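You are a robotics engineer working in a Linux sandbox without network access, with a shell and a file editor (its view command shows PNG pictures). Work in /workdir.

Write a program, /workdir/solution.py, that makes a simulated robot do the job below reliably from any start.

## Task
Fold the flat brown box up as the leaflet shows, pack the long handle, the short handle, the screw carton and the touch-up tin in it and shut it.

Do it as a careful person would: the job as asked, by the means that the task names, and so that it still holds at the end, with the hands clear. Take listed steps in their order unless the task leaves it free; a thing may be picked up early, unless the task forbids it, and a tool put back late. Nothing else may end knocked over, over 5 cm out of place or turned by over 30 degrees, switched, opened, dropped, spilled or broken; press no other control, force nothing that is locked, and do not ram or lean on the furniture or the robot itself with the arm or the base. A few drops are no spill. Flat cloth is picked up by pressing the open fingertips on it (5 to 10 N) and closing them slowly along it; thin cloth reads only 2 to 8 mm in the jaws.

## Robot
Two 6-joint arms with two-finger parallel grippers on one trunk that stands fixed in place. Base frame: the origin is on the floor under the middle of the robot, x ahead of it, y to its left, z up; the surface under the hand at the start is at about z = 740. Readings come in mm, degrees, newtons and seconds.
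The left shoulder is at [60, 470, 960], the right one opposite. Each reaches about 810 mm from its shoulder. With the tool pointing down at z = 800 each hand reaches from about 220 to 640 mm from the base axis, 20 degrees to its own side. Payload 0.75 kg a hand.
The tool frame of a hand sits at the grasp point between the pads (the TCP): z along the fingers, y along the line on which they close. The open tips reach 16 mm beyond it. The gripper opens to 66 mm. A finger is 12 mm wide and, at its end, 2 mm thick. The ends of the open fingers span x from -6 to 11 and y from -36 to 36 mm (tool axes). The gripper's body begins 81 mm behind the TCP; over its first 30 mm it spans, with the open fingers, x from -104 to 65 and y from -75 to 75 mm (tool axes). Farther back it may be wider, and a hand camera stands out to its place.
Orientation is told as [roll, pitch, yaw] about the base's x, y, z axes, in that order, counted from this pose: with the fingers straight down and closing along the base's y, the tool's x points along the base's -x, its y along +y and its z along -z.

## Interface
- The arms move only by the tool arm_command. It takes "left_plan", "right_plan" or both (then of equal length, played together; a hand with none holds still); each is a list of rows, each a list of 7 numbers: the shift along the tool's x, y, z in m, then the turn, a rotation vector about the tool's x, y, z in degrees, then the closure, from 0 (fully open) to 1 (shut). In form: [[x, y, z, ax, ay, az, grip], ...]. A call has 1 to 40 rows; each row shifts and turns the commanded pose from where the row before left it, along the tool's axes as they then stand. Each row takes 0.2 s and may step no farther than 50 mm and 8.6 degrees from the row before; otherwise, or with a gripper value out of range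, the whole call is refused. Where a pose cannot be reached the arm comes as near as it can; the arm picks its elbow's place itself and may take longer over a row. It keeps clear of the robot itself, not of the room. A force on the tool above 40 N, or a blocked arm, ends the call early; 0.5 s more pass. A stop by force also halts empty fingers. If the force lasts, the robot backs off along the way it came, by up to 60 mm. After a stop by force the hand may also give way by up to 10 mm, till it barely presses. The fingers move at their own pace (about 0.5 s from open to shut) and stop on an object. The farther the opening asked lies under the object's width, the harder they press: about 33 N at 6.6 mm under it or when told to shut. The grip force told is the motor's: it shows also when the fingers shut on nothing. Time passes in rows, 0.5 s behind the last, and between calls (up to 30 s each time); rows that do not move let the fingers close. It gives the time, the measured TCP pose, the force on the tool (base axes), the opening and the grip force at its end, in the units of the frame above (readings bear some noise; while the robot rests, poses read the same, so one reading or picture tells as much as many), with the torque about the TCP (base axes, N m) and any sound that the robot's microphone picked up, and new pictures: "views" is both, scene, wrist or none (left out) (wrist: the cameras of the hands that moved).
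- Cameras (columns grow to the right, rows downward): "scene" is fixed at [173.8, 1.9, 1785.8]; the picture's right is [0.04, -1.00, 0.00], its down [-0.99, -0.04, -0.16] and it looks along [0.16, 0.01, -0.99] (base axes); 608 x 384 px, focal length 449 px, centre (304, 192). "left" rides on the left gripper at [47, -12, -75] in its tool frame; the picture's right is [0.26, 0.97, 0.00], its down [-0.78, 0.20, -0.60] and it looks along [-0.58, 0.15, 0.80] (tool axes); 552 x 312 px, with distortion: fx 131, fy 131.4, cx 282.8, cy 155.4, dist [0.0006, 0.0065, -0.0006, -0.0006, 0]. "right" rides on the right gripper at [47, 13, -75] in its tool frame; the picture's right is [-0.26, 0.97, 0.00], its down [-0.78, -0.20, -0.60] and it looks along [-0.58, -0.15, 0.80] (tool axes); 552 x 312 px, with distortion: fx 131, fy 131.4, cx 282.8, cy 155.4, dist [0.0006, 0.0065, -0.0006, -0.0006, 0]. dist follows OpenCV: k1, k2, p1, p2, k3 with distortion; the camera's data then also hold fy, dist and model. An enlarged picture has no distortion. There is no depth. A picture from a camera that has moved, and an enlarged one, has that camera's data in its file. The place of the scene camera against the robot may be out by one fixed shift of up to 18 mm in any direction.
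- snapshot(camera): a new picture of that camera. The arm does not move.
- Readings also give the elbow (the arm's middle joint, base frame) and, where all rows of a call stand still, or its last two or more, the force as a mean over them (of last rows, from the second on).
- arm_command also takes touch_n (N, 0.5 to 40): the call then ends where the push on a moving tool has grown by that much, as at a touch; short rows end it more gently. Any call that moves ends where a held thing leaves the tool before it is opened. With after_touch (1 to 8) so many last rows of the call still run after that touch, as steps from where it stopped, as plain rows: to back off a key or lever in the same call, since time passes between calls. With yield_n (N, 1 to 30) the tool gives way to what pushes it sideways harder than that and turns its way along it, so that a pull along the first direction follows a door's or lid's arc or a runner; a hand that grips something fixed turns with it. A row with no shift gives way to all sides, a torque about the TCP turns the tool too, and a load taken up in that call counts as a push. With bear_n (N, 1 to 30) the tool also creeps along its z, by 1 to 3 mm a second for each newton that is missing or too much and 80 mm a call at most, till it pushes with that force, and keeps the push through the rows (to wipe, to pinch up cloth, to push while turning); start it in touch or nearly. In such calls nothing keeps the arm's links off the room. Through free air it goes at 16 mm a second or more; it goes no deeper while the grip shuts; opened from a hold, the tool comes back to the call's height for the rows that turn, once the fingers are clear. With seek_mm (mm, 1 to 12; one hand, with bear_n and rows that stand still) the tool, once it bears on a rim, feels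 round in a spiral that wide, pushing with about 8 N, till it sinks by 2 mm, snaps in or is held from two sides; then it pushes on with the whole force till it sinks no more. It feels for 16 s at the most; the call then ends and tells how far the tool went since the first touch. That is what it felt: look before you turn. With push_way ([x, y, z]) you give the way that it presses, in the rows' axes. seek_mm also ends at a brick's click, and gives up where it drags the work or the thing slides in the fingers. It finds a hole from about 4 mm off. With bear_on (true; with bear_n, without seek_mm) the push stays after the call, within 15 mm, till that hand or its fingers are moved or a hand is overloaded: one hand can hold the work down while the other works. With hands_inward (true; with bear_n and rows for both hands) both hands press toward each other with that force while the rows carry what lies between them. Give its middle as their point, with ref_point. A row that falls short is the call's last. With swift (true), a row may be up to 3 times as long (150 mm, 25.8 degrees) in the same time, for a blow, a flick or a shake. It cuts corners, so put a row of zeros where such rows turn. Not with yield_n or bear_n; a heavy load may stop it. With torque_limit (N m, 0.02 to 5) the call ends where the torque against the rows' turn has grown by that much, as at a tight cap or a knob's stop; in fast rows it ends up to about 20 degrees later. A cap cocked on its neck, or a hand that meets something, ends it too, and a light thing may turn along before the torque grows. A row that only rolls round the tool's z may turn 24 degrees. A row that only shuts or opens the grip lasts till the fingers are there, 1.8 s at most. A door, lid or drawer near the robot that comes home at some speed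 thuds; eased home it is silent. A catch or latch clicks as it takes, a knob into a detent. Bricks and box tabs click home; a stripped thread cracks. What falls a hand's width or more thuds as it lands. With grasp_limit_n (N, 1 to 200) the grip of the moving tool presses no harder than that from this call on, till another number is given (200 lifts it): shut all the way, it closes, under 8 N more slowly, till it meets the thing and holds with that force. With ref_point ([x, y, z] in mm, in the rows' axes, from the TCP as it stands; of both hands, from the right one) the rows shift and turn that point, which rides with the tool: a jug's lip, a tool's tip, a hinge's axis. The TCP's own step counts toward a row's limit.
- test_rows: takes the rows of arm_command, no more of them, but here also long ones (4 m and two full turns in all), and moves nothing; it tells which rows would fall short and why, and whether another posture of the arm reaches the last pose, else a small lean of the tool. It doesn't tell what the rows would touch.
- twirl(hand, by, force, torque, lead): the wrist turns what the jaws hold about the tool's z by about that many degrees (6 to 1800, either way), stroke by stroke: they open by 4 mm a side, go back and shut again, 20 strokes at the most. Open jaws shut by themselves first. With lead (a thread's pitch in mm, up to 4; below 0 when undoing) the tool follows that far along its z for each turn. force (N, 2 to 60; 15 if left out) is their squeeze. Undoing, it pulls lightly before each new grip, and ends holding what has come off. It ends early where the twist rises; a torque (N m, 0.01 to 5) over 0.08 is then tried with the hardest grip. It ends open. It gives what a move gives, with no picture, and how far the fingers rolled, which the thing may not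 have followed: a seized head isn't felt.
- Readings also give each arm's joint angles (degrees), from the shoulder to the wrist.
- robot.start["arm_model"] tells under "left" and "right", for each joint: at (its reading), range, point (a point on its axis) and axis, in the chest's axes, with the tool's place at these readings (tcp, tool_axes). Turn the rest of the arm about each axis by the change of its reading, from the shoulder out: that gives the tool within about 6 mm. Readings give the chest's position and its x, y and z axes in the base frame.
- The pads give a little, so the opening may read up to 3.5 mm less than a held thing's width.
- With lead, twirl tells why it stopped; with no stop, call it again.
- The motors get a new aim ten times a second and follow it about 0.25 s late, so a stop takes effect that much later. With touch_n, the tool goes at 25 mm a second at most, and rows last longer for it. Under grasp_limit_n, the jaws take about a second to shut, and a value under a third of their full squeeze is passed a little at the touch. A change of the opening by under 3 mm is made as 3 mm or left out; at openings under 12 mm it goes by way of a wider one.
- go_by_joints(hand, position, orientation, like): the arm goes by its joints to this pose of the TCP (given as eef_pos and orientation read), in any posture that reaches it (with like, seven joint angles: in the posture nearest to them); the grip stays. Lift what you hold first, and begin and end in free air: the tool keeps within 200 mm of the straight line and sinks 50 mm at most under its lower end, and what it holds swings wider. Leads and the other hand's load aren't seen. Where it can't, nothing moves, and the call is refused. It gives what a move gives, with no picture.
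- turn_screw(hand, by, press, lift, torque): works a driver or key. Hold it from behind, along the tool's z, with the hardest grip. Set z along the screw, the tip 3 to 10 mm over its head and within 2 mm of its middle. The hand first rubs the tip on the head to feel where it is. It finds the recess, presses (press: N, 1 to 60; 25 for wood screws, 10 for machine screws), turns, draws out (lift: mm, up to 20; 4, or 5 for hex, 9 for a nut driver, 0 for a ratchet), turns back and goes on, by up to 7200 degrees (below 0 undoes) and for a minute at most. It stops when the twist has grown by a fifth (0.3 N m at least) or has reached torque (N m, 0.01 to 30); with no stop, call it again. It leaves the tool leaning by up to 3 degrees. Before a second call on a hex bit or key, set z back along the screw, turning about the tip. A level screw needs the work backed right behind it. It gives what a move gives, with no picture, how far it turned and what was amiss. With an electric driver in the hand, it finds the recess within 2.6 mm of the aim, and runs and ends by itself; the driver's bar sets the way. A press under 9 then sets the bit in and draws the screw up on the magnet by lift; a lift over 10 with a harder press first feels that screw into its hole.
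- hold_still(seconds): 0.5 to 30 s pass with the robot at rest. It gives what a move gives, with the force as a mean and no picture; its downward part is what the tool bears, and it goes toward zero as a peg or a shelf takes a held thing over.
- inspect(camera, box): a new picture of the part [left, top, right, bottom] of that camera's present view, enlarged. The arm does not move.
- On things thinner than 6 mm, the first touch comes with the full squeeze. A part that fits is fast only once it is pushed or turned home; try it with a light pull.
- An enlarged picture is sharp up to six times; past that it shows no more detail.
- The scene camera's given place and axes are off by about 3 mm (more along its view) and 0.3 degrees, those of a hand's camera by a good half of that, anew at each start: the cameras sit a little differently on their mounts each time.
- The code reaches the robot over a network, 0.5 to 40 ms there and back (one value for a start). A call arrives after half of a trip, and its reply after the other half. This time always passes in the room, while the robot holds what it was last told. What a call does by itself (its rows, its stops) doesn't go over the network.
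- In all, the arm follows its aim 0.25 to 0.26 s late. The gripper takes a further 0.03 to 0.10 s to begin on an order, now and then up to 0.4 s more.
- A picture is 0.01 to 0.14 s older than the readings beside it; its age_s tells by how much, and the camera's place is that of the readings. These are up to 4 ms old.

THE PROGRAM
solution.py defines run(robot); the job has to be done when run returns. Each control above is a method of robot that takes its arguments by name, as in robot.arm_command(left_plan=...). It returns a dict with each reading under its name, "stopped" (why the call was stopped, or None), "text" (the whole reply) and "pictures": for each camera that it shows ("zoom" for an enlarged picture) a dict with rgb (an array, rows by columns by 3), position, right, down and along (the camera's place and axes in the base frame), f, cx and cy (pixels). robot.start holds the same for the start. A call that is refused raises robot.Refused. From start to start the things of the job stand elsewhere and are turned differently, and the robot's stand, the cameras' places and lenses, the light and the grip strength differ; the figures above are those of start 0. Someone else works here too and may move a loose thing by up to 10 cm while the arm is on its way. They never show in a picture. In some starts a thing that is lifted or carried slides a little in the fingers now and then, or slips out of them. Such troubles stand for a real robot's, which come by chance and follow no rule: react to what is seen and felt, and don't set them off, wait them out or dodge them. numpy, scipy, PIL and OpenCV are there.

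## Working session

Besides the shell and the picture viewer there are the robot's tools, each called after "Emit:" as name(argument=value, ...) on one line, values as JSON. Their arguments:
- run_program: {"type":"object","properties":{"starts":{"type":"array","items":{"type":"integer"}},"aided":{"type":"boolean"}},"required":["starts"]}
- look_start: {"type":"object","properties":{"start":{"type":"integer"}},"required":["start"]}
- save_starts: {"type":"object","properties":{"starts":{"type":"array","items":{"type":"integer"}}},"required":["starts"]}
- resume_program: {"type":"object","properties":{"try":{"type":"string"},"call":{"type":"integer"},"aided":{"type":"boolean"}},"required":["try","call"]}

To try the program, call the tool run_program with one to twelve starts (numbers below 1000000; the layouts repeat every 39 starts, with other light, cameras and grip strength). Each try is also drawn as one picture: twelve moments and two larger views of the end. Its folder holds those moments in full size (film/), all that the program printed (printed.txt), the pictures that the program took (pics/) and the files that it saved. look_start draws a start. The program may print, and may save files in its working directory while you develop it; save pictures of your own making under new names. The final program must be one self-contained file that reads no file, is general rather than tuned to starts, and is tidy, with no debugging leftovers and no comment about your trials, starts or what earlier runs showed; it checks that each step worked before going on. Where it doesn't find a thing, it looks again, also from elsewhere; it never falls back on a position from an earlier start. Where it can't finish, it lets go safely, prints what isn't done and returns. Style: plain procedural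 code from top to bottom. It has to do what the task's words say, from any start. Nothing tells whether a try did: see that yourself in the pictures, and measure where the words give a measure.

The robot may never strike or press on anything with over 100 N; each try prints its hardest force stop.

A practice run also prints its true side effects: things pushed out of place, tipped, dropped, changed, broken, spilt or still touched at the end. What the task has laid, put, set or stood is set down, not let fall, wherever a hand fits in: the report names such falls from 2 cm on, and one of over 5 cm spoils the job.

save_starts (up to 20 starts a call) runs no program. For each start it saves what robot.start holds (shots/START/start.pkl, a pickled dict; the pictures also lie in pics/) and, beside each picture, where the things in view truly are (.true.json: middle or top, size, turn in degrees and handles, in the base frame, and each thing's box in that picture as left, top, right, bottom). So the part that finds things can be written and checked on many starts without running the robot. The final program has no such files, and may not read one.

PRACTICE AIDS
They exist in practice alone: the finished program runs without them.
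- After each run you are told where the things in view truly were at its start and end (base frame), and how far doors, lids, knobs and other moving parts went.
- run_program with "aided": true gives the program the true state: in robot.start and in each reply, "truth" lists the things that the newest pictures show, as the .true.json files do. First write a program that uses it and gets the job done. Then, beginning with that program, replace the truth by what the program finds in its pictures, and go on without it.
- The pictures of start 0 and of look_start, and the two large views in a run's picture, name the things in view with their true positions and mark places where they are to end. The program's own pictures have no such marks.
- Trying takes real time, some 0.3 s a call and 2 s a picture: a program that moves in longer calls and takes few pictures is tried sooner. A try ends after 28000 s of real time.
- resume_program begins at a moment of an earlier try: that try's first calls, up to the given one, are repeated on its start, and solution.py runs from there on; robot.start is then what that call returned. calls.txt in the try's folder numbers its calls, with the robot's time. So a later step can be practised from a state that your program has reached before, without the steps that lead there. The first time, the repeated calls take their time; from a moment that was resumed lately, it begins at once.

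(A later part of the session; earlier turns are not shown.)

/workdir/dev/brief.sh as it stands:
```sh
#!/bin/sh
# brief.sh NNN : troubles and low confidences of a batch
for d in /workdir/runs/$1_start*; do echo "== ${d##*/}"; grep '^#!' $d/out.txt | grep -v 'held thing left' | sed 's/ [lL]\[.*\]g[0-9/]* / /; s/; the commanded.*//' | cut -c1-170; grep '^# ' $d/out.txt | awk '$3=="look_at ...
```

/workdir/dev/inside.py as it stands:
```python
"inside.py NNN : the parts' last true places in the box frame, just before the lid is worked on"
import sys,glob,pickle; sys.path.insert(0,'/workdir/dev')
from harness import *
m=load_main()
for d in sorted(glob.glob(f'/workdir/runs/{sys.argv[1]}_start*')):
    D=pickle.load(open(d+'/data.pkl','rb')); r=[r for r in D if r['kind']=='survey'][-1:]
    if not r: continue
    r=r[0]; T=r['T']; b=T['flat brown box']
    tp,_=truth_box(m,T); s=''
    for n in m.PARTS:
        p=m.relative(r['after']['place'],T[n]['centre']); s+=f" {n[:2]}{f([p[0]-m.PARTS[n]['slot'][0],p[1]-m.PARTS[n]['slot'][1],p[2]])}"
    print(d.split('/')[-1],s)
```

```bash
cd /workdir; cp dev/main.py solution.py; sh dev/brief.sh 118; python3 dev/inside.py 118; for d in runs/118_start*; do echo "$d: $(tail -n 1 $d/printed.txt | cut -c1-150)"; done
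```

```text
== 118_start2009
#! The box is folded, packed and shut.

== 118_start2010
#! The box is folded, packed and shut.

== 118_start2014
#! The box is folded, packed and shut.
165:0.80 
== 118_start2042
#! The box is folded, packed and shut.

== 118_start2050
#! The box is folded, packed and shut.
134:0.83 266:0.76 280:0.81 288:0.82 
== 118_start2063
#! Moving the screw carton: the jaws did not close on the screw carton
#! The box is folded, packed and shut.

== 118_start2072
#! Moving the screw carton: the jaws did not close on the screw carton
#! The box is folded, packed and shut.

== 118_start2081
#! The box is folded, packed and shut.
75:0.75 83:0.80 
== 118_start2093
#! Moving the short handle: the jaws did not close on the short handle
#! The box is folded, packed and shut.

== 118_start276
#! The box is folded, packed and shut.

== 118_start861
#! The box is folded, packed and shut.

== 118_start939
#! The box is folded, packed and shut.

118_start2009  lo[-1 2 11] sh[3 1 11] sc[2 8 13] to[4 1 14]
118_start2010  lo[9 -4 11] sh[3 -3 11] sc[3 2 13] to[7 -4 14]
118_start2014  lo[3 -2 11] sh[0 -5 11] sc[2 1 13] to[3 -4 14]
118_start2042  lo[1 -7 11] sh[2 -7 11] sc[-5 -2 13] to[1 -7 14]
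118_start2050  lo[-0 -10 11] sh[1 -9 11] sc[-4 -1 13] to[-1 -9 14]
118_start2063  lo[3 -0 11] sh[-2 -1 11] sc[-2 7 13] to[4 -0 14]
118_start2072  lo[-4 -10 11] sh[-3 -9 11] sc[-2 -3 13] to[-2 -10 14]
118_start2081  lo[-2 -6 11] sh[3 -6 11] sc[-2 0 13] to[-0 -8 14]
118_start2093  lo[0 -8 11] sh[-3 -9 11] sc[-3 -3 13] to[-2 -9 14]
118_start276  lo[-9 -4 11] sh[-7 -3 11] sc[-3 7 13] to[-4 -2 14]
118_start861  lo[-9 1 11] sh[-8 1 11] sc[-3 5 13] to[-4 1 14]
118_start939  lo[-9 -4 11] sh[-8 -3 11] sc[-5 2 13] to[-3 -1 14]
runs/118_start2009: 
runs/118_start2010: 
runs/118_start2014: 
runs/118_start2042: 
runs/118_start2050: 
runs/118_start2063: 
runs/118_start2072: 
runs/118_start2081: 
runs/118_start2093: 
runs/118_start276: 
runs/118_start861: 
runs/118_start939: 
```

```bash
cd /workdir; for s in 2063 2072 2093; do echo "=== $s"; grep -n '^#' runs/118_start$s/out.txt | grep -B14 -A10 'did not close' | cut -c1-200; done; ls runs/118_start2063 | head -30
```

```text
=== 2063
4:# 4 find_blank 2s [380.0 265.2 16.0] err[-7.1 -9.5 0.2]  sure 0.47
23:# 27 calibrate 6s True [391.9 276.2 14.9] err[4.7 1.5 -0.9]  sure 1.00 [1.1 0.0 0.5 -3.0 -2.1 -1.3] [-1.2 0.3 -1.1 3.3 2.0 -4.5] scene[12 12 -10]
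26:# 32 survey 5s long [434 -17]err[1 4 0]z748 short[461 -150]err[2 7 -1]z748 screw[573 -103]err[0 5 0]z750 touch[262 -233]err[-1 8 0]z751 edge182
28:# 36 look_at_part 1s long [432 -20]err[-2 1 -1]z748
37:# 47 look_at_part 2s short[459 -154]err[0 3 -1]z748
45:# 57 look_at_part 1s screw[575 -107]err[2 1 0]z750
48:#! Moving the screw carton: the jaws did not close on the screw carton
55:# 68 look_at_box 1s [392.1 277.7 15.2] err[5.1 2.9 -0.6]  sure 0.91
59:# 75 survey 11s long [370 -216]err[0 7 -0]z748 short[422 -347]err[0 7 -2]z748 screw[547 -12]err[2 6 0]z750 touch[261 -233]err[-2 8 0]z751 edge182
61:# 79 look_at_part 2s screw[545 -16]err[0 1 -1]z750
70:# 90 look_at_box 1s [392.1 277.7 15.2] err[5.1 2.9 -0.6]  sure 0.90
76:# 98 look_at_box 1s [393.2 54.0 1.7] err[2.0 3.3 -0.7]  sure 0.96
78:# 100 find_blank 2s [393.5 54.0 1.6] err[2.3 3.5 -0.8]  sure 0.44
97:# 121 calibrate 6s True [390.1 47.4 1.4] err[-1.2 -3.1 -1.0]  sure 1.00 [1.6 0.2 0.1 -2.7 -1.9 -1.1] [-1.3 -0.8 0.8 3.3 1.0 -4.4] scene[10 8 -8]
99:# 125 look_at_box 1s [390.1 47.4 1.4] err[-1.2 -3.2 -1.0]  sure 0.96
105:# 133 look_at_box 1s [391.6 47.7 1.4] err[-0.5 -3.4 -0.9] nS14/11 sure 0.99
117:# 147 look_at_box 1s [394.6 54.9 -0.9] err[-4.8 -3.1 -1.3] nS84/88 nfe-9/-9 nbe-10/-10 sure 0.99
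=== 2072
4:# 4 find_blank 2s [385.5 142.8 -11.0] err[-1.7 -8.0 -0.4]  sure 0.50
23:# 27 calibrate 6s True [390.1 155.7 -10.1] err[2.7 5.1 0.5]  sure 1.00 [-0.1 0.2 0.0 -1.5 -0.3 1.6] [0.3 -0.3 0.1 2.0 -3.4 3.4] scene[5 12 -5]
29:# 38 survey 26s long [368 -70]err[6 10 0]z748 short[408 -168]err[8 10 2]z748 screw[577 5]err[4 7 1]z750 touch[554 -130]err[8 13 0]z751 edge235
31:# 42 look_at_part 1s long [369 -73]err[6 7 1]z748
39:# 52 look_at_part 1s short[407 -172]err[7 6 2]z748
48:# 63 look_at_part 2s screw[589 15]err[16 17 0]z750
51:#! Moving the screw carton: the jaws did not close on the screw carton
58:# 74 look_at_box 1s [390.6 157.2 -9.8] err[3.2 6.6 0.7]  sure 0.98
61:# 79 survey 5s long [348 -400]err[11 8 1]z748 short[424 -220]err[8 10 1]z748 screw[555 -3]err[4 7 -1]z750 touch[553 -132]err[7 11 0]z751 edge237
63:# 83 look_at_part 2s screw[558 4]err[7 14 2]z750
72:# 94 look_at_part 0s touch[555 -134]err[9 10 0]z751
80:# 104 look_at_box 1s [390.3 156.5 -10.0] err[2.9 5.8 0.5]  sure 0.98
86:# 112 look_at_box 1s [389.2 41.5 -2.1] err[3.8 6.0 0.7]  sure 0.99
88:# 114 find_blank 2s [389.0 39.5 -2.5] err[3.6 4.1 0.3]  sure 0.48
107:# 135 calibrate 6s True [387.3 40.1 -2.5] err[1.8 4.8 0.3]  sure 1.00 [0.1 0.0 0.3 -1.4 -0.3 1.5] [0.5 -0.6 0.6 2.0 -3.5 3.8] scene[3 12 -6]
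109:# 139 look_at_box 1s [386.5 40.1 -2.5] err[1.1 4.6 0.3]  sure 0.99
115:# 147 look_at_box 1s [388.3 40.9 -2.5] err[1.5 4.1 0.4] nS16/20 sure 0.99
=== 2093
4:# 4 find_blank 2s [272.2 114.8 -2.3] err[16.0 -10.1 -0.3]  sure 0.72
23:# 27 calibrate 7s True [258.1 128.7 -1.6] err[1.8 3.9 0.3]  sure 0.98 [-0.2 0.3 0.1 -1.7 0.4 -3.3] [0.1 0.5 -0.8 1.2 -1.3 3.1] scene[-9 15 -5]
26:# 32 survey 6s long [460 -320]err[8 6 0]z748 short[366 -185]err[6 6 2]z748 screw[228 -140]err[4 5 -2]z750 touch[269 -352]err[6 4 0]z751 edge171
28:# 36 look_at_part 2s short[366 -186]err[6 5 0]z748
31:#! Moving the short handle: the jaws did not close on the short handle
38:# 47 look_at_box 1s [258.6 128.2 -1.3] err[2.4 3.5 0.6]  sure 0.99
42:# 54 survey 12s long [460 -320]err[8 6 0]z748 short[283 -196]err[5 6 0]z748 screw[228 -139]err[4 6 -2]z750 touch[269 -351]err[6 5 0]z751 edge170
44:# 58 look_at_part 2s short[284 -196]err[6 5 0]z748
52:# 78 look_at_part 2s screw[229 -141]err[5 4 0]z750
60:# 88 look_at_box 1s [258.6 128.2 -1.3] err[2.4 3.4 0.6]  sure 0.99
66:# 96 look_at_box 1s [357.0 53.2 -4.5] err[2.3 4.6 0.3]  sure 0.98
72:# 104 look_at_box 1s [385.2 31.2 -0.5] err[2.2 4.7 0.3]  sure 0.97
74:# 106 find_blank 2s [385.0 31.2 -0.7] err[2.0 4.8 0.1]  sure 0.48
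93:# 127 calibrate 5s True [383.3 31.4 -0.7] err[0.4 4.9 0.1]  sure 1.00 [0.1 0.1 0.2 -2.0 0.6 -3.0] [0.4 0.3 -0.6 1.3 -1.0 3.3] scene[-6 11 -7]
95:# 131 look_at_box 1s [383.8 31.4 -0.6] err[0.8 4.9 0.2]  sure 0.97
calls.txt
ck121.pkl
ck125.pkl
ck133.pkl
ck147.pkl
ck155.pkl
ck163.pkl
ck177.pkl
ck187.pkl
ck197.pkl
ck207.pkl
ck217.pkl
ck225.pkl
ck252.pkl
ck259.pkl
ck267.pkl
ck27.pkl
ck275.pkl
ck281.pkl
ck289.pkl
ck303.pkl
ck311.pkl
ck32.pkl
ck325.pkl
ck332.pkl
ck344.pkl
ck351.pkl
ck364.pkl
ck383.pkl
ck396.pkl
```

```bash
cd /workdir; cat src/d_parts.py
```

```text
# ---------------------------------------------------------------- finding and moving the parts

NO_GRASP = 'no grasp is within reach'
LOOKOUTS = ((400, -430, 5), (420, -270, 15), (330, -200, 25), (510, -190, 20), (480, -380, 20))     # x, y, lean
DESCENT = (40, 22, 14, 8, 4, 3.5)   # the fingertips' heights in setting a part down
BODY = np.array([(x, y, -81) for x in (-104, -48, 9, 65) for y in (-75, -25, 25, 75)])  # of the gripper, in tool axes


def part_at(name, place):
    return [placed(place, solid) for solid in PARTS[name]['solids']]


def out_of_box(spot):
    """A place (u, v, turn) in the box as a place (x, y, yaw) on the table."""
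    return np.r_[placed(box['place'], [*spot[:2], 0])[:2], box['place'][2] + spot[2]]


def in_tray(place):
    u, v, _ = relative(box['place'], [*place[:2], 0])
    return box['angles']['front wall'] > LATCHED and abs(u) < 102 and abs(v) < 95


def other_parts(*names):
    places = dict(parts, **{name: out_of_box(spot) for name, spot in packed.items()})
    return [solid for name, place in places.items() if name not in names and place is not None
            for solid in part_at(name, place)]


def blot_out(views, solids, margin):
    """Let the views show no part where these solids are."""
    for seen in views:
        hidden = footprint(solids, margin, seen['eye'])
        for key in ('warm', 'pale', 'thing'):
            seen[key] = np.where(hidden, np.minimum(seen[key], 0), seen[key])


def tray_mouth():
    return [placed(box['place'], MOUTH)] if box['angles']['front wall'] > LATCHED else []


def without_box(views):
    """The views with the box taken out, so that parts show alike on the table and in the tray."""
    views = [dict(seen) for seen in views]
    blot_out(views, box_at(box['place'], box['angles']), 3)
    for seen in views:
        inside, brass, colourless = footprint(tray_mouth(), 0, seen['eye']), seen['brass'], seen['colourless']
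        for key, evidence in (('warm', brass), ('pale', colourless), ('thing', np.maximum(brass, colourless))):
            seen[key] = np.where(inside, evidence, seen[key])
    return views


def fit_part(name, views, allowed, strict=False):
    """A part's place in the views, or None if it is not clearly there."""
    key = 'pale' if name == 'screw carton' else 'warm'
    yaws = [0] if name == 'touch-up tin' else range(-180, 180, 6)
    around = merged(views, 'thing', 11)
    if key == 'warm':   # nothing on the robot looks like brass, so brass counts even with deep shadow round it
        around -= (1 - abs(around)) / 2
    place, score = search(PARTS[name]['solids'], merged(views, key, 11), around, allowed, yaws, 2)
    place = climb(lambda values: covered(part_at(name, values), views, 'thing'), place, [3, 3, 4], 3)
    sure = agreement(part_at(name, place), views, 'thing')
    return place if (score > .65 and sure > .72 if strict else score > .42 and sure > .6) else None


def find_leaflet(views):
    """The place of the leaflet's foot. It leans away from the robot."""
    def score(place):
        return covered([placed(place, LEAFLET)], views, 'paper')

    places = [(x, y, yaw) for x in range(490, 790, 25) for y in range(-100, 401, 60) for yaw in (-9, 0, 9)]
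    return climb(score, max(places, key=score), [8, 16, 3], 3)


def find_table_top(views):
    """Where nothing bigger than a part stands on the table. Its legs and struts are as blue, but narrow."""
    broad = np.any([shrunk(grown(seen['blue'], 3), 20) for seen in views], axis=0)
    right_end = CORNER[1] + np.argmax(broad[:, 200:460].mean(1) > .25) - 6
    return shrunk(grown(broad, 60), 48) & (GRID[..., 1] > right_end)


def find_edge(views):
    """The x from which on the blue table top is seen."""
    share = np.any([seen['blue'] for seen in views], axis=0)[90:940, 70:240].mean(0)
    return CORNER[0] + 70 + np.argmax(share > share.max() / 2)


def find_headroom():
    """For each cell: how far it is from the tall things at the back of the table; below 0 among them."""
    low = [*box_at(box['place'], box['angles']), placed(state['leaflet'], LEAFLET * [.25, 1, .25])]
    tall = ~state['bare'] & ~footprint(low, 15) & (GRID[..., 0] > 600)
    return distance_to(tall) - distance_to(~tall)


def find_parts(views):
    """Check the packed parts, and find the others on the table or in the tray. Tells if all are seen clearly."""
    def seek(names, among, strict):
        for name in names:
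            parts[name] = fit_part(name, among, allowed, strict)
            if parts[name] is not None:
                blot_out(rest, part_at(name, parts[name]), 4)
                packed.pop(name, None)
        return [name for name in names if parts[name] is None]

    rest = without_box(views)
    sought = [name for name in PARTS
              if name not in packed or covered(part_at(name, out_of_box(packed[name])), rest, 'thing') < 0]
    parts.update(dict.fromkeys(PARTS))
    blot_out(rest, other_parts(*sought), 5)
    allowed = (GRID[..., 0] < 720) & ~footprint(box_at(box['place'], box['angles']), 8) | footprint(tray_mouth(), 0)
    unclear = seek(sought, rest, True)      # the clear ones first, so that none is taken for a half hidden one
    allowed &= np.outer(state['bare'].any(1), state['bare'].any(0))     # pale floor can pass for a dim carton
    missing = seek(unclear, rest, False)
    for seen in rest:       # a side in deep shadow spoils the views that face it, but one good view is enough
        missing = seek(missing, [seen], True)
    return not unclear


def survey():
    """Find the parts, the bare table and what stands on it, from more places if need be."""
    views = []
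    if tray_mouth():
        go(right=[viewpoint('right', *box['place'][:2], 170, 0)] * 2, turn=8)
        views.append(view('right', placed(box['place'], MOUTH * [1.2, 1.2, 1])))
    for number, (x, y, lean) in enumerate(LOOKOUTS):
        go(right=[viewpoint('right', x, y, 250, lean)] * 2, turn=8)
        if number == 0:
            views.append(view('scene', table_corners(180, 760, -500, 400)))
        views.append(view('right', table_corners(180, 720, -500, 120)))
        state['bare'] = find_table_top(views)
        if number > 0 and find_parts(views):
            break
    state.update(edge=find_edge(views), leaflet=find_leaflet(views))
    state['headroom'] = find_headroom()


def parking_places(name, taken):
    """Free places for a part beside the box, the handiest first."""
    leaflet = placed(state['leaflet'], LEAFLET)
    room = distance_to(taken | grown(~state['bare'], 10) | footprint([leaflet, *other_parts(name)], 10))
    low, high = np.vstack(PARTS[name]['solids']).min(0), np.vstack(PARTS[name]['solids']).max(0)
    spots = np.array([(x, y, 0) for x in np.linspace(low[0], high[0], 9) for y in (low[1], 0, high[1])])
    options = []
    for x in range(280, 600, 12):
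        for y in range(-460, -190, 12):
            for yaw in range(-180, 180, 45):
                gaps = values_at(room, placed((x, y, yaw), spots))
                if gaps.min() > 4 and np.linalg.norm([x - 60, y + 470]) < 560:
                    cost = 8 * max(0, 14 - gaps.min()) + gaps.mean() + np.hypot(x - 420, y + 280) / 12
                    options.append((cost, (x, y, yaw)))
    return [place for _, place in sorted(options)[:60]]


def grasp_point(grasp, place, height, gap):
    """The waypoint for a grasp of a part at place, with the lower fingertip this high when the jaws are open."""
    x, y, rotation, opening = grasp
    spot = np.array([x, y, height + 3 * in_tray(place) + abs(rotation[2, 1]) * opening / 2])
    spot[:2] += ((lowest_corner(rotation)[0] - 3) * rotation[:, 0] + 6 * rotation[:, 2])[:2]
    return waypoint(spot, rotation, 0, gap, place=place)


def robot_allows(goal, margin):
    """Whether the right hand can come down to this pose and keep this margin toward the trunk."""
    now, above = arms['right']['joints'], joints_for('right', goal[0] + [0, 0, 90], goal[1])
    poses = [arms['right']['command'], forward('right', (now + above) / 2), forward('right', above)]
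    poses.append((poses[-1][0] - [margin, 0, 96], poses[-1][1]))
    rows = [[*(end - start) @ axes / 1000, *rotvec(axes.T @ rotation), 0]
            for (start, axes), (end, rotation) in zip(poses, poses[1:])]
    return 'fall short' not in state['robot'].test_rows(right_plan=np.array(rows).tolist())['text']


def within_reach(goal):
    for rise in (0, 90):
        joints = joints_for('right', goal[0] + [0, 0, rise], goal[1])
        if joints is None or joints[2] < 19 or abs(joints[5]) > 160 or abs(joints[3]) > 80 or not 20 < joints[4] < 120:
            return False
    return np.linalg.norm(wrist_of('right', *goal[:2])) < REACH


def headroom(goal):
    """How far the gripper's body stays from tall things at this pose."""
    return values_at(state['headroom'], goal[0] + BODY @ goal[1].T).min()


def reachable_goal(grasp, width, goals):
    for goal in goals:
        drop = grasp_point(grasp, goal, 3, width)
        if headroom(drop) > 10 and within_reach(drop):
            return goal
    return None


def choose_grasp(name, goals, into_box):
    """The most upright grasp that reaches the part and one of the goals, with room for the fingers and the gripper.

    Into the box a part goes held by its middle and nearly upright; to be moved on the table it may be held askew.
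    Grasps like one that has just failed at this place are shunned.
    """
    place, margin = parts[name], (10, 18, 4)[state['balks'] % 3]
    failed = [rotation for position, rotation in state['failed'] if np.linalg.norm(position[:2] - place[:2]) < 15]
    walls = [solid for solid in box_at(box['place'], box['angles']) if solid[:, 2].max() > TABLE + 20]
    room = np.minimum(distance_to(footprint(other_parts(name), 0)), distance_to(footprint(walls, 0)) - 12)
    postures = [(lean, 0) for lean in range(-15, 16, 5)]
    if not into_box:
        postures = [(lean, tilt) for lean in range(-40, 31, 5) for tilt in (0, -5, 5, -10, 10)]
    options = []
    for x, y, turn, width in PARTS[name]['grips']:
        for opening in (min(66, width + 22), min(66, width + 12)) if abs(x) < 20 or not into_box else ():
            fingers = [(x, y, 0) + rot(z=turn) @ [dx, s * (opening / 2 + 5), 0] for s in (-1, 1) for dx in (-6, 6)]
            clearance = values_at(room, placed(place, fingers)).min()
            cost = abs(x) + (width + 22 - opening) + 6 * max(0, 10 - clearance)
            for lean, tilt in postures:
                grasp = x, y, rot(z=turn) @ rot(y=lean) @ rot(x=tilt) @ DOWN, opening
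                pick = grasp_point(grasp, place, 3, width)
                risk = 1.2 * max(0, np.linalg.norm(wrist_of('right', *pick[:2])) - PARTS[name]['reach'])
                risk += 3 * max(0, 20 - headroom(pick))
                risk += sum(max(0, 25 - np.linalg.norm(rotvec(rotation.T @ pick[1])) / 2) for rotation in failed)
                if clearance > -4 and not (into_box and risk > 30):
                    options.append((cost + risk + abs(lean) + 2.5 * abs(tilt), width, grasp))
    for _, width, grasp in sorted(options, key=lambda option: option[0]):
        pick = grasp_point(grasp, place, 3, width)
        if within_reach(pick):
            goal = reachable_goal(grasp, width, goals)
            if goal is not None and robot_allows(pick, margin) and robot_allows(grasp_point(grasp, goal, 3, width), 4):
                return grasp, width, goal
    return None


def plan_move(name, taken, into_box):
    """A grasp, its width and a goal: the part's slot if that is wanted and within reach, else a place not taken."""
    if parts[name] is None:
        raise Trouble(f'the {name} was not found')
    slots = [out_of_box((*PARTS[name]['slot'], turn)) for turn in (0, 180)]
    plan = into_box and choose_grasp(name, slots, True) or choose_grasp(name, parking_places(name, taken), False)
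    if not plan:
        raise Trouble(NO_GRASP)
    return plan


def look_at_part(name, grasp):
    """Measure a part's place anew from just above it. Tells if it lies about as believed, so that the grasp fits."""
    believed = parts[name]
    hover = grasp_point(grasp, believed, 80, 66)
    go(right=[stay('right', rise=max(0, hover[0][2] - aim('right')[0][2])), hover, hover], turn=8)
    views = without_box([view('right', placed(believed, prism(rectangle(-95, 95, -60, 60), 20)))])
    blot_out(views, other_parts(name), 2)
    place = parts[name] = fit_part(name, views, near(believed, 25))
    if place is None:
        raise Trouble(f'the {name} is not where it was')
    period = {'screw carton': 180, 'touch-up tin': 1e-6}.get(name, 360)
    place[2] = believed[2] + (place[2] - believed[2] + period / 2) % period - period / 2
    return abs(place - believed).max() < 14


def pick_up(name, grasp, width):
    """Take a part and lift it clear. Gives the place where it lay."""
    place = parts[name]
    go(right=[grasp_point(grasp, place, height, grasp[3]) for height in (35, 22, 10, 3, 2)], step=12)
    go(right=[grasp_point(grasp, place, 3.5, 0)] * 10, grasp_limit_n=PARTS[name]['squeeze'])
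    parts[name] = None
    if not -5 < gap_of('right') - width < 4:
        raise Trouble(f'the jaws did not close on the {name}')
    go(right=[grasp_point(grasp, place, height, 0) for height in (12, 25, 79 if in_tray(place) else 45)], step=20)
    return place


def lower_into_box(grasp, goal):
    """Take the held part over the front wall and then low along to its slot, unless the box is moved meanwhile."""
    u, v, _ = relative(box['place'], [*goal[:2], 0])
    outside, inside = (out_of_box((u, at, goal[2] - box['place'][2])) for at in (-175, min(v, -42)))
    if not in_tray(aim('right')[0]):
        go(right=[grasp_point(grasp, outside, height, 0) for height in (45, 82)], step=20)
    for leg in ([(inside, 79), (inside, 51)], [(inside, 40)] + [(goal, height) for height in DESCENT]):
        go(right=[grasp_point(grasp, place, height, 0) for place, height in leg], step=18)
        seen = glance_at_box()
        if np.linalg.norm(seen - box['place']) > 10:
            box['place'] = seen
            return False
    return True


def release(name, grasp, width, goal):
    held = -5 < gap_of('right') - width < 4
    go(right=[grasp_point(grasp, goal, 3.5 + rise, min(66, width + 9)) for rise in (0, 0, 0, 87)], step=15)
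    if not held:
        raise Trouble(f'the {name} was lost on the way')


def set_down(name, grasp, width, goal):
    """Carry the held part at its present height to a place on the table and set it down."""
    cruise = aim('right')[0][2] - grasp_point(grasp, goal, 0, 0)[0][2]
    go(right=[grasp_point(grasp, goal, cruise, 0)], step=20)
    go(right=[grasp_point(grasp, goal, height, 0) for height in DESCENT], step=12)
    release(name, grasp, width, goal)
    parts[name] = np.array(goal, float)


def pack_part(name, taken, grasp, width, slot):
    """Put a part into its slot; if the box is moved from under it, put it back on the table."""
    place = pick_up(name, grasp, width)
    if lower_into_box(grasp, slot):
        release(name, grasp, width, slot)
        packed[name] = (*PARTS[name]['slot'], slot[2] - box['place'][2])
    else:
        print(f'The box was moved while the {name} was on its way.')
        goals = parking_places(name, taken | footprint(box_at(box['place'], box['angles']), 45))
        go(right=[stay('right', rise=TABLE + 97 - aim('right')[0][2])], step=15)
        set_down(name, grasp, width, reachable_goal(grasp, width, goals) or place)
    look_at_box()


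def shift_part(name, taken, into_box=False):
    """Move a part into its slot or out of the way. After trouble, look anew where everything is."""
    place, plan = parts[name], None
    try:
        plan = plan_move(name, taken, into_box)
        if not look_at_part(name, plan[0]):
            go(right=[stay('right', rise=90)])
            place, plan = parts[name], plan_move(name, taken, into_box)
            look_at_part(name, plan[0])
        if in_tray(plan[2]):
            pack_part(name, taken, *plan)
        else:
            pick_up(name, *plan[:2])
            set_down(name, *plan)
    except Trouble as trouble:
        print(f'Moving the {name}: {trouble}')
        state['balks'] += str(trouble) in (TRUNK, NO_GRASP)
        if plan:
            state['failed'].append((place, grasp_point(plan[0], place, 0, 0)[1]))
        let_go()
        look_at_box()
        survey()


def swept(places):
    """The part of the table that the flat box and the fingers round it cover, at and between these places."""
    outlines = [placed(place, prism(rectangle(-half, half, -front, 350), 0))
                for place in places for half, front in ((115, 192), (150, 150))]
    return footprint([np.vstack(outlines)], 22)


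def clear_the_way(taken):
    """Move the parts that lie on the taken part of the table out of it. One that stays unseen is sought again later."""
    for tries in range(10):
        in_the_way = [name for name, place in parts.items()
                      if place is not None and (footprint(part_at(name, place), 0) & taken).any()]
        unseen = [name for name, place in parts.items() if place is None and tries < 6]
        if not in_the_way + unseen:
            return
        shift_part((in_the_way + unseen)[0], taken)
    raise Trouble('the parts could not be moved out of the way')
```

```bash
cd /workdir; cat dev/showpart.py; sed -n 44,70p runs/118_start2072/out.txt | cut -c1-220; ls runs/118_start2072/pics | head -40
```

```text
"showpart.py run call: the close look at a part"
import sys,pickle; sys.path.insert(0,'/workdir/dev')
from harness import *
import cv2,glob
m=load_main(); run=sys.argv[1]; D=pickle.load(open(f'/workdir/runs/{run}/data.pkl','rb')); tiles=[]
for n in map(int,sys.argv[2:]):
    i=[k for k,r in enumerate(D) if r['n']==n and r['kind']=='look_at_part'][0]; r=D[i]; name=r['args'][0]
    m.box.update(r['before']); m.parts.update(D[i-1]['parts']); place=m.parts[name]
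    pic,R,eye=r['shots'][0]; V=m.without_box([m.map_of(pic,R,eye)]); m.blot_out(V,m.other_parts(name),2)
    key='pale' if 'carton' in name else 'warm'; yaws=[0] if 'tin' in name else range(-180,180,6)
    p,sc=m.search(m.PARTS[name]['solids'],m.merged(V,key,11),m.merged(V,'thing',11),m.near(place,25),yaws,2)
    print(n,place,p,round(sc,2),round(m.agreement(m.part_at(name,p),V,'thing'),2),round(m.agreement(m.part_at(name,place),V,'thing'),2))
    im=cv2.resize(pic['rgb'],(500,int(500*pic['rgb'].shape[0]/pic['rgb'].shape[1]))); c=V[0]['thing']; g=np.dstack([128+127*np.clip(c,-1,1)]*3).astype(np.uint8)
    cv2.drawContours(g,cv2.findContours(m.footprint(m.part_at(name,place),0,eye).astype(np.uint8),cv2.RETR_LIST,cv2.CHAIN_APPROX_NONE)[0],-1,(255,0,0),1)
    x,y=(place[:2]-m.CORNER).astype(int); g=np.pad(g,((125,125),(125,125),(0,0)))[y:y+250,x:x+250]
    tiles.append(np.vstack([np.pad(im,((0,max(0,450-im.shape[0])),(0,0),(0,0)))[:450],cv2.resize(g,(500,500))]))
cv2.imwrite('/workdir/dev/refit.png',np.hstack(tiles)[...,::-1])
57 set_down  l[-97 212 247]e[-1 -1 2]F[-0 -0 -0]g66 R[97 -379 55]e[-1 -3 -6]F[7 6 -7]g16/21 
58 set_down  l[-97 212 247]e[-1 -1 2]F[0 0 -0]g66 R[97 -380 17]e[-1 -3 -3]F[-1 -1 5]g16/22 
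59 release  l[-97 212 247]e[-1 -1 2]F[0 -1 -0]g66 R[100 -377 104]e[2 -1 -3]F[-0 -2 -5]g25 
62 look_at_part  l[-97 212 247]e[-1 -1 2]F[0 0 -1]g66 R[210 -120 95]e[0 -0 -3]F[-14 -10 2]g66 
# 63 look_at_part 2s screw[589 15]err[16 17 0]z750
64 pick_up  l[-97 212 247]e[-1 -1 2]F[-0 -0 -1]g66 R[223 -106 34]e[4 5 16]F[9 6 8]g66 
65 pick_up  l[-97 212 247]e[-1 -1 2]F[0 0 0]g66 R[220 -104 35]e[1 7 15]F[-0 0 10]g46/10 
#! Moving the screw carton: the jaws did not close on the screw carton
66 let_go  l[-97 212 247]e[-1 -1 2]F[0 1 -0]g66 R[222 -105 34]e[3 6 15]F[-7 -5 9]g0 
67 let_go  l[-97 212 247]e[-1 -1 2]F[0 0 1]g66 R[222 -105 34]e[3 6 15]F[-8 -4 9]g0 
68 let_go  l[-97 212 247]e[-1 -1 2]F[1 -0 -0]g66 R[217 -111 48]e[-2 0 -1]F[12 8 -7]g0 
69 let_go  l[-97 212 247]e[-1 -1 2]F[0 1 0]g66 R[217 -113 75]e[-2 -2 -4]F[6 5 -6]g0 
70 let_go  l[-97 212 247]e[-1 -1 2]F[1 -0 1]g66 R[218 -112 116]e[-1 -1 -4]F[-1 -1 -4]g0 
71 stand_back  L[-42 228 237]e[-1 1 -1]F[1 -0 4]g66 R[41 -226 235]e[1 -1 -2]F[8 6 -1]g66 
# 74 look_at_box 1s [390.6 157.2 -9.8] err[3.2 6.6 0.7]  sure 0.98
75 survey  l[-41 227 236]e[-1 1 -2]F[-0 0 2]g66 R[109 -570 265]e[-0 0 -1]F[-4 0 -5]g66 
78 survey  l[-41 227 236]e[-1 1 -2]F[-0 0 2]g66 R[102 -413 265]e[0 -0 -3]F[-7 -4 -2]g66 
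# 79 survey 5s long [348 -400]err[11 8 1]z748 short[424 -220]err[8 10 1]z748 screw[555 -3]err[4 7 -1]z750 touch[553 -132]err[7 11 0]z751 edge237
82 look_at_part  l[-41 227 235]e[-1 1 -3]F[-1 -1 2]g66 R[189 -133 95]e[-0 -0 -3]F[-15 -12 1]g66 
# 83 look_at_part 2s screw[558 4]err[7 14 2]z750
84 pick_up  l[-41 227 235]e[-1 1 -3]F[-1 -0 2]g66 R[193 -128 19]e[2 -1 0]F[2 1 5]g66 
85 pick_up  l[-41 227 235]e[-1 1 -3]F[-1 0 0]g66 R[192 -127 20]e[1 0 -1]F[-7 -5 5]g55/9 
86 pick_up  l[-41 227 234]e[-1 1 -3]F[-1 0 0]g66 R[190 -129 57]e[-1 -2 -5]F[6 5 -4]g55/9 
87 set_down  l[-41 227 234]e[-1 1 -4]F[-2 0 1]g66 R[16 -347 60]e[-0 1 -3]F[7 7 -4]g55/9 
88 set_down  l[-41 227 234]e[-1 1 -4]F[-0 -0 0]g66 R[-10 -380 59]e[-1 1 -3]F[5 6 -5]g55/8 
89 set_down  l[-41 227 234]e[-1 1 -4]F[-2 1 1]g66 R[-11 -379 20]e[-1 2 -2]F[-5 -7 4]g55/9 
90 release  l[-41 227 234]e[-1 1 -4]F[-0 -0 1]g66 R[-11 -379 105]e[-2 2 -3]F[-1 -2 -5]g65 
000_left.json
000_left.png
000_right.json
000_right.png
000_scene.json
000_scene.png
005_zoom.json
005_zoom.png
007_zoom.json
007_zoom.png
008_left.json
008_left.png
010_left.json
010_left.png
011_left.json
011_left.png
013_left.json
013_left.png
014_left.json
014_left.png
015_left.json
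015_left.png
017_zoom.json
017_zoom.png
018_left.json
018_left.png
021_right.json
021_right.png
022_right.json
022_right.png
024_right.json
024_right.png
025_right.json
025_right.png
027_right.json
027_right.png
028_right.json
028_right.png
029_zoom.json
029_zoom.png
```

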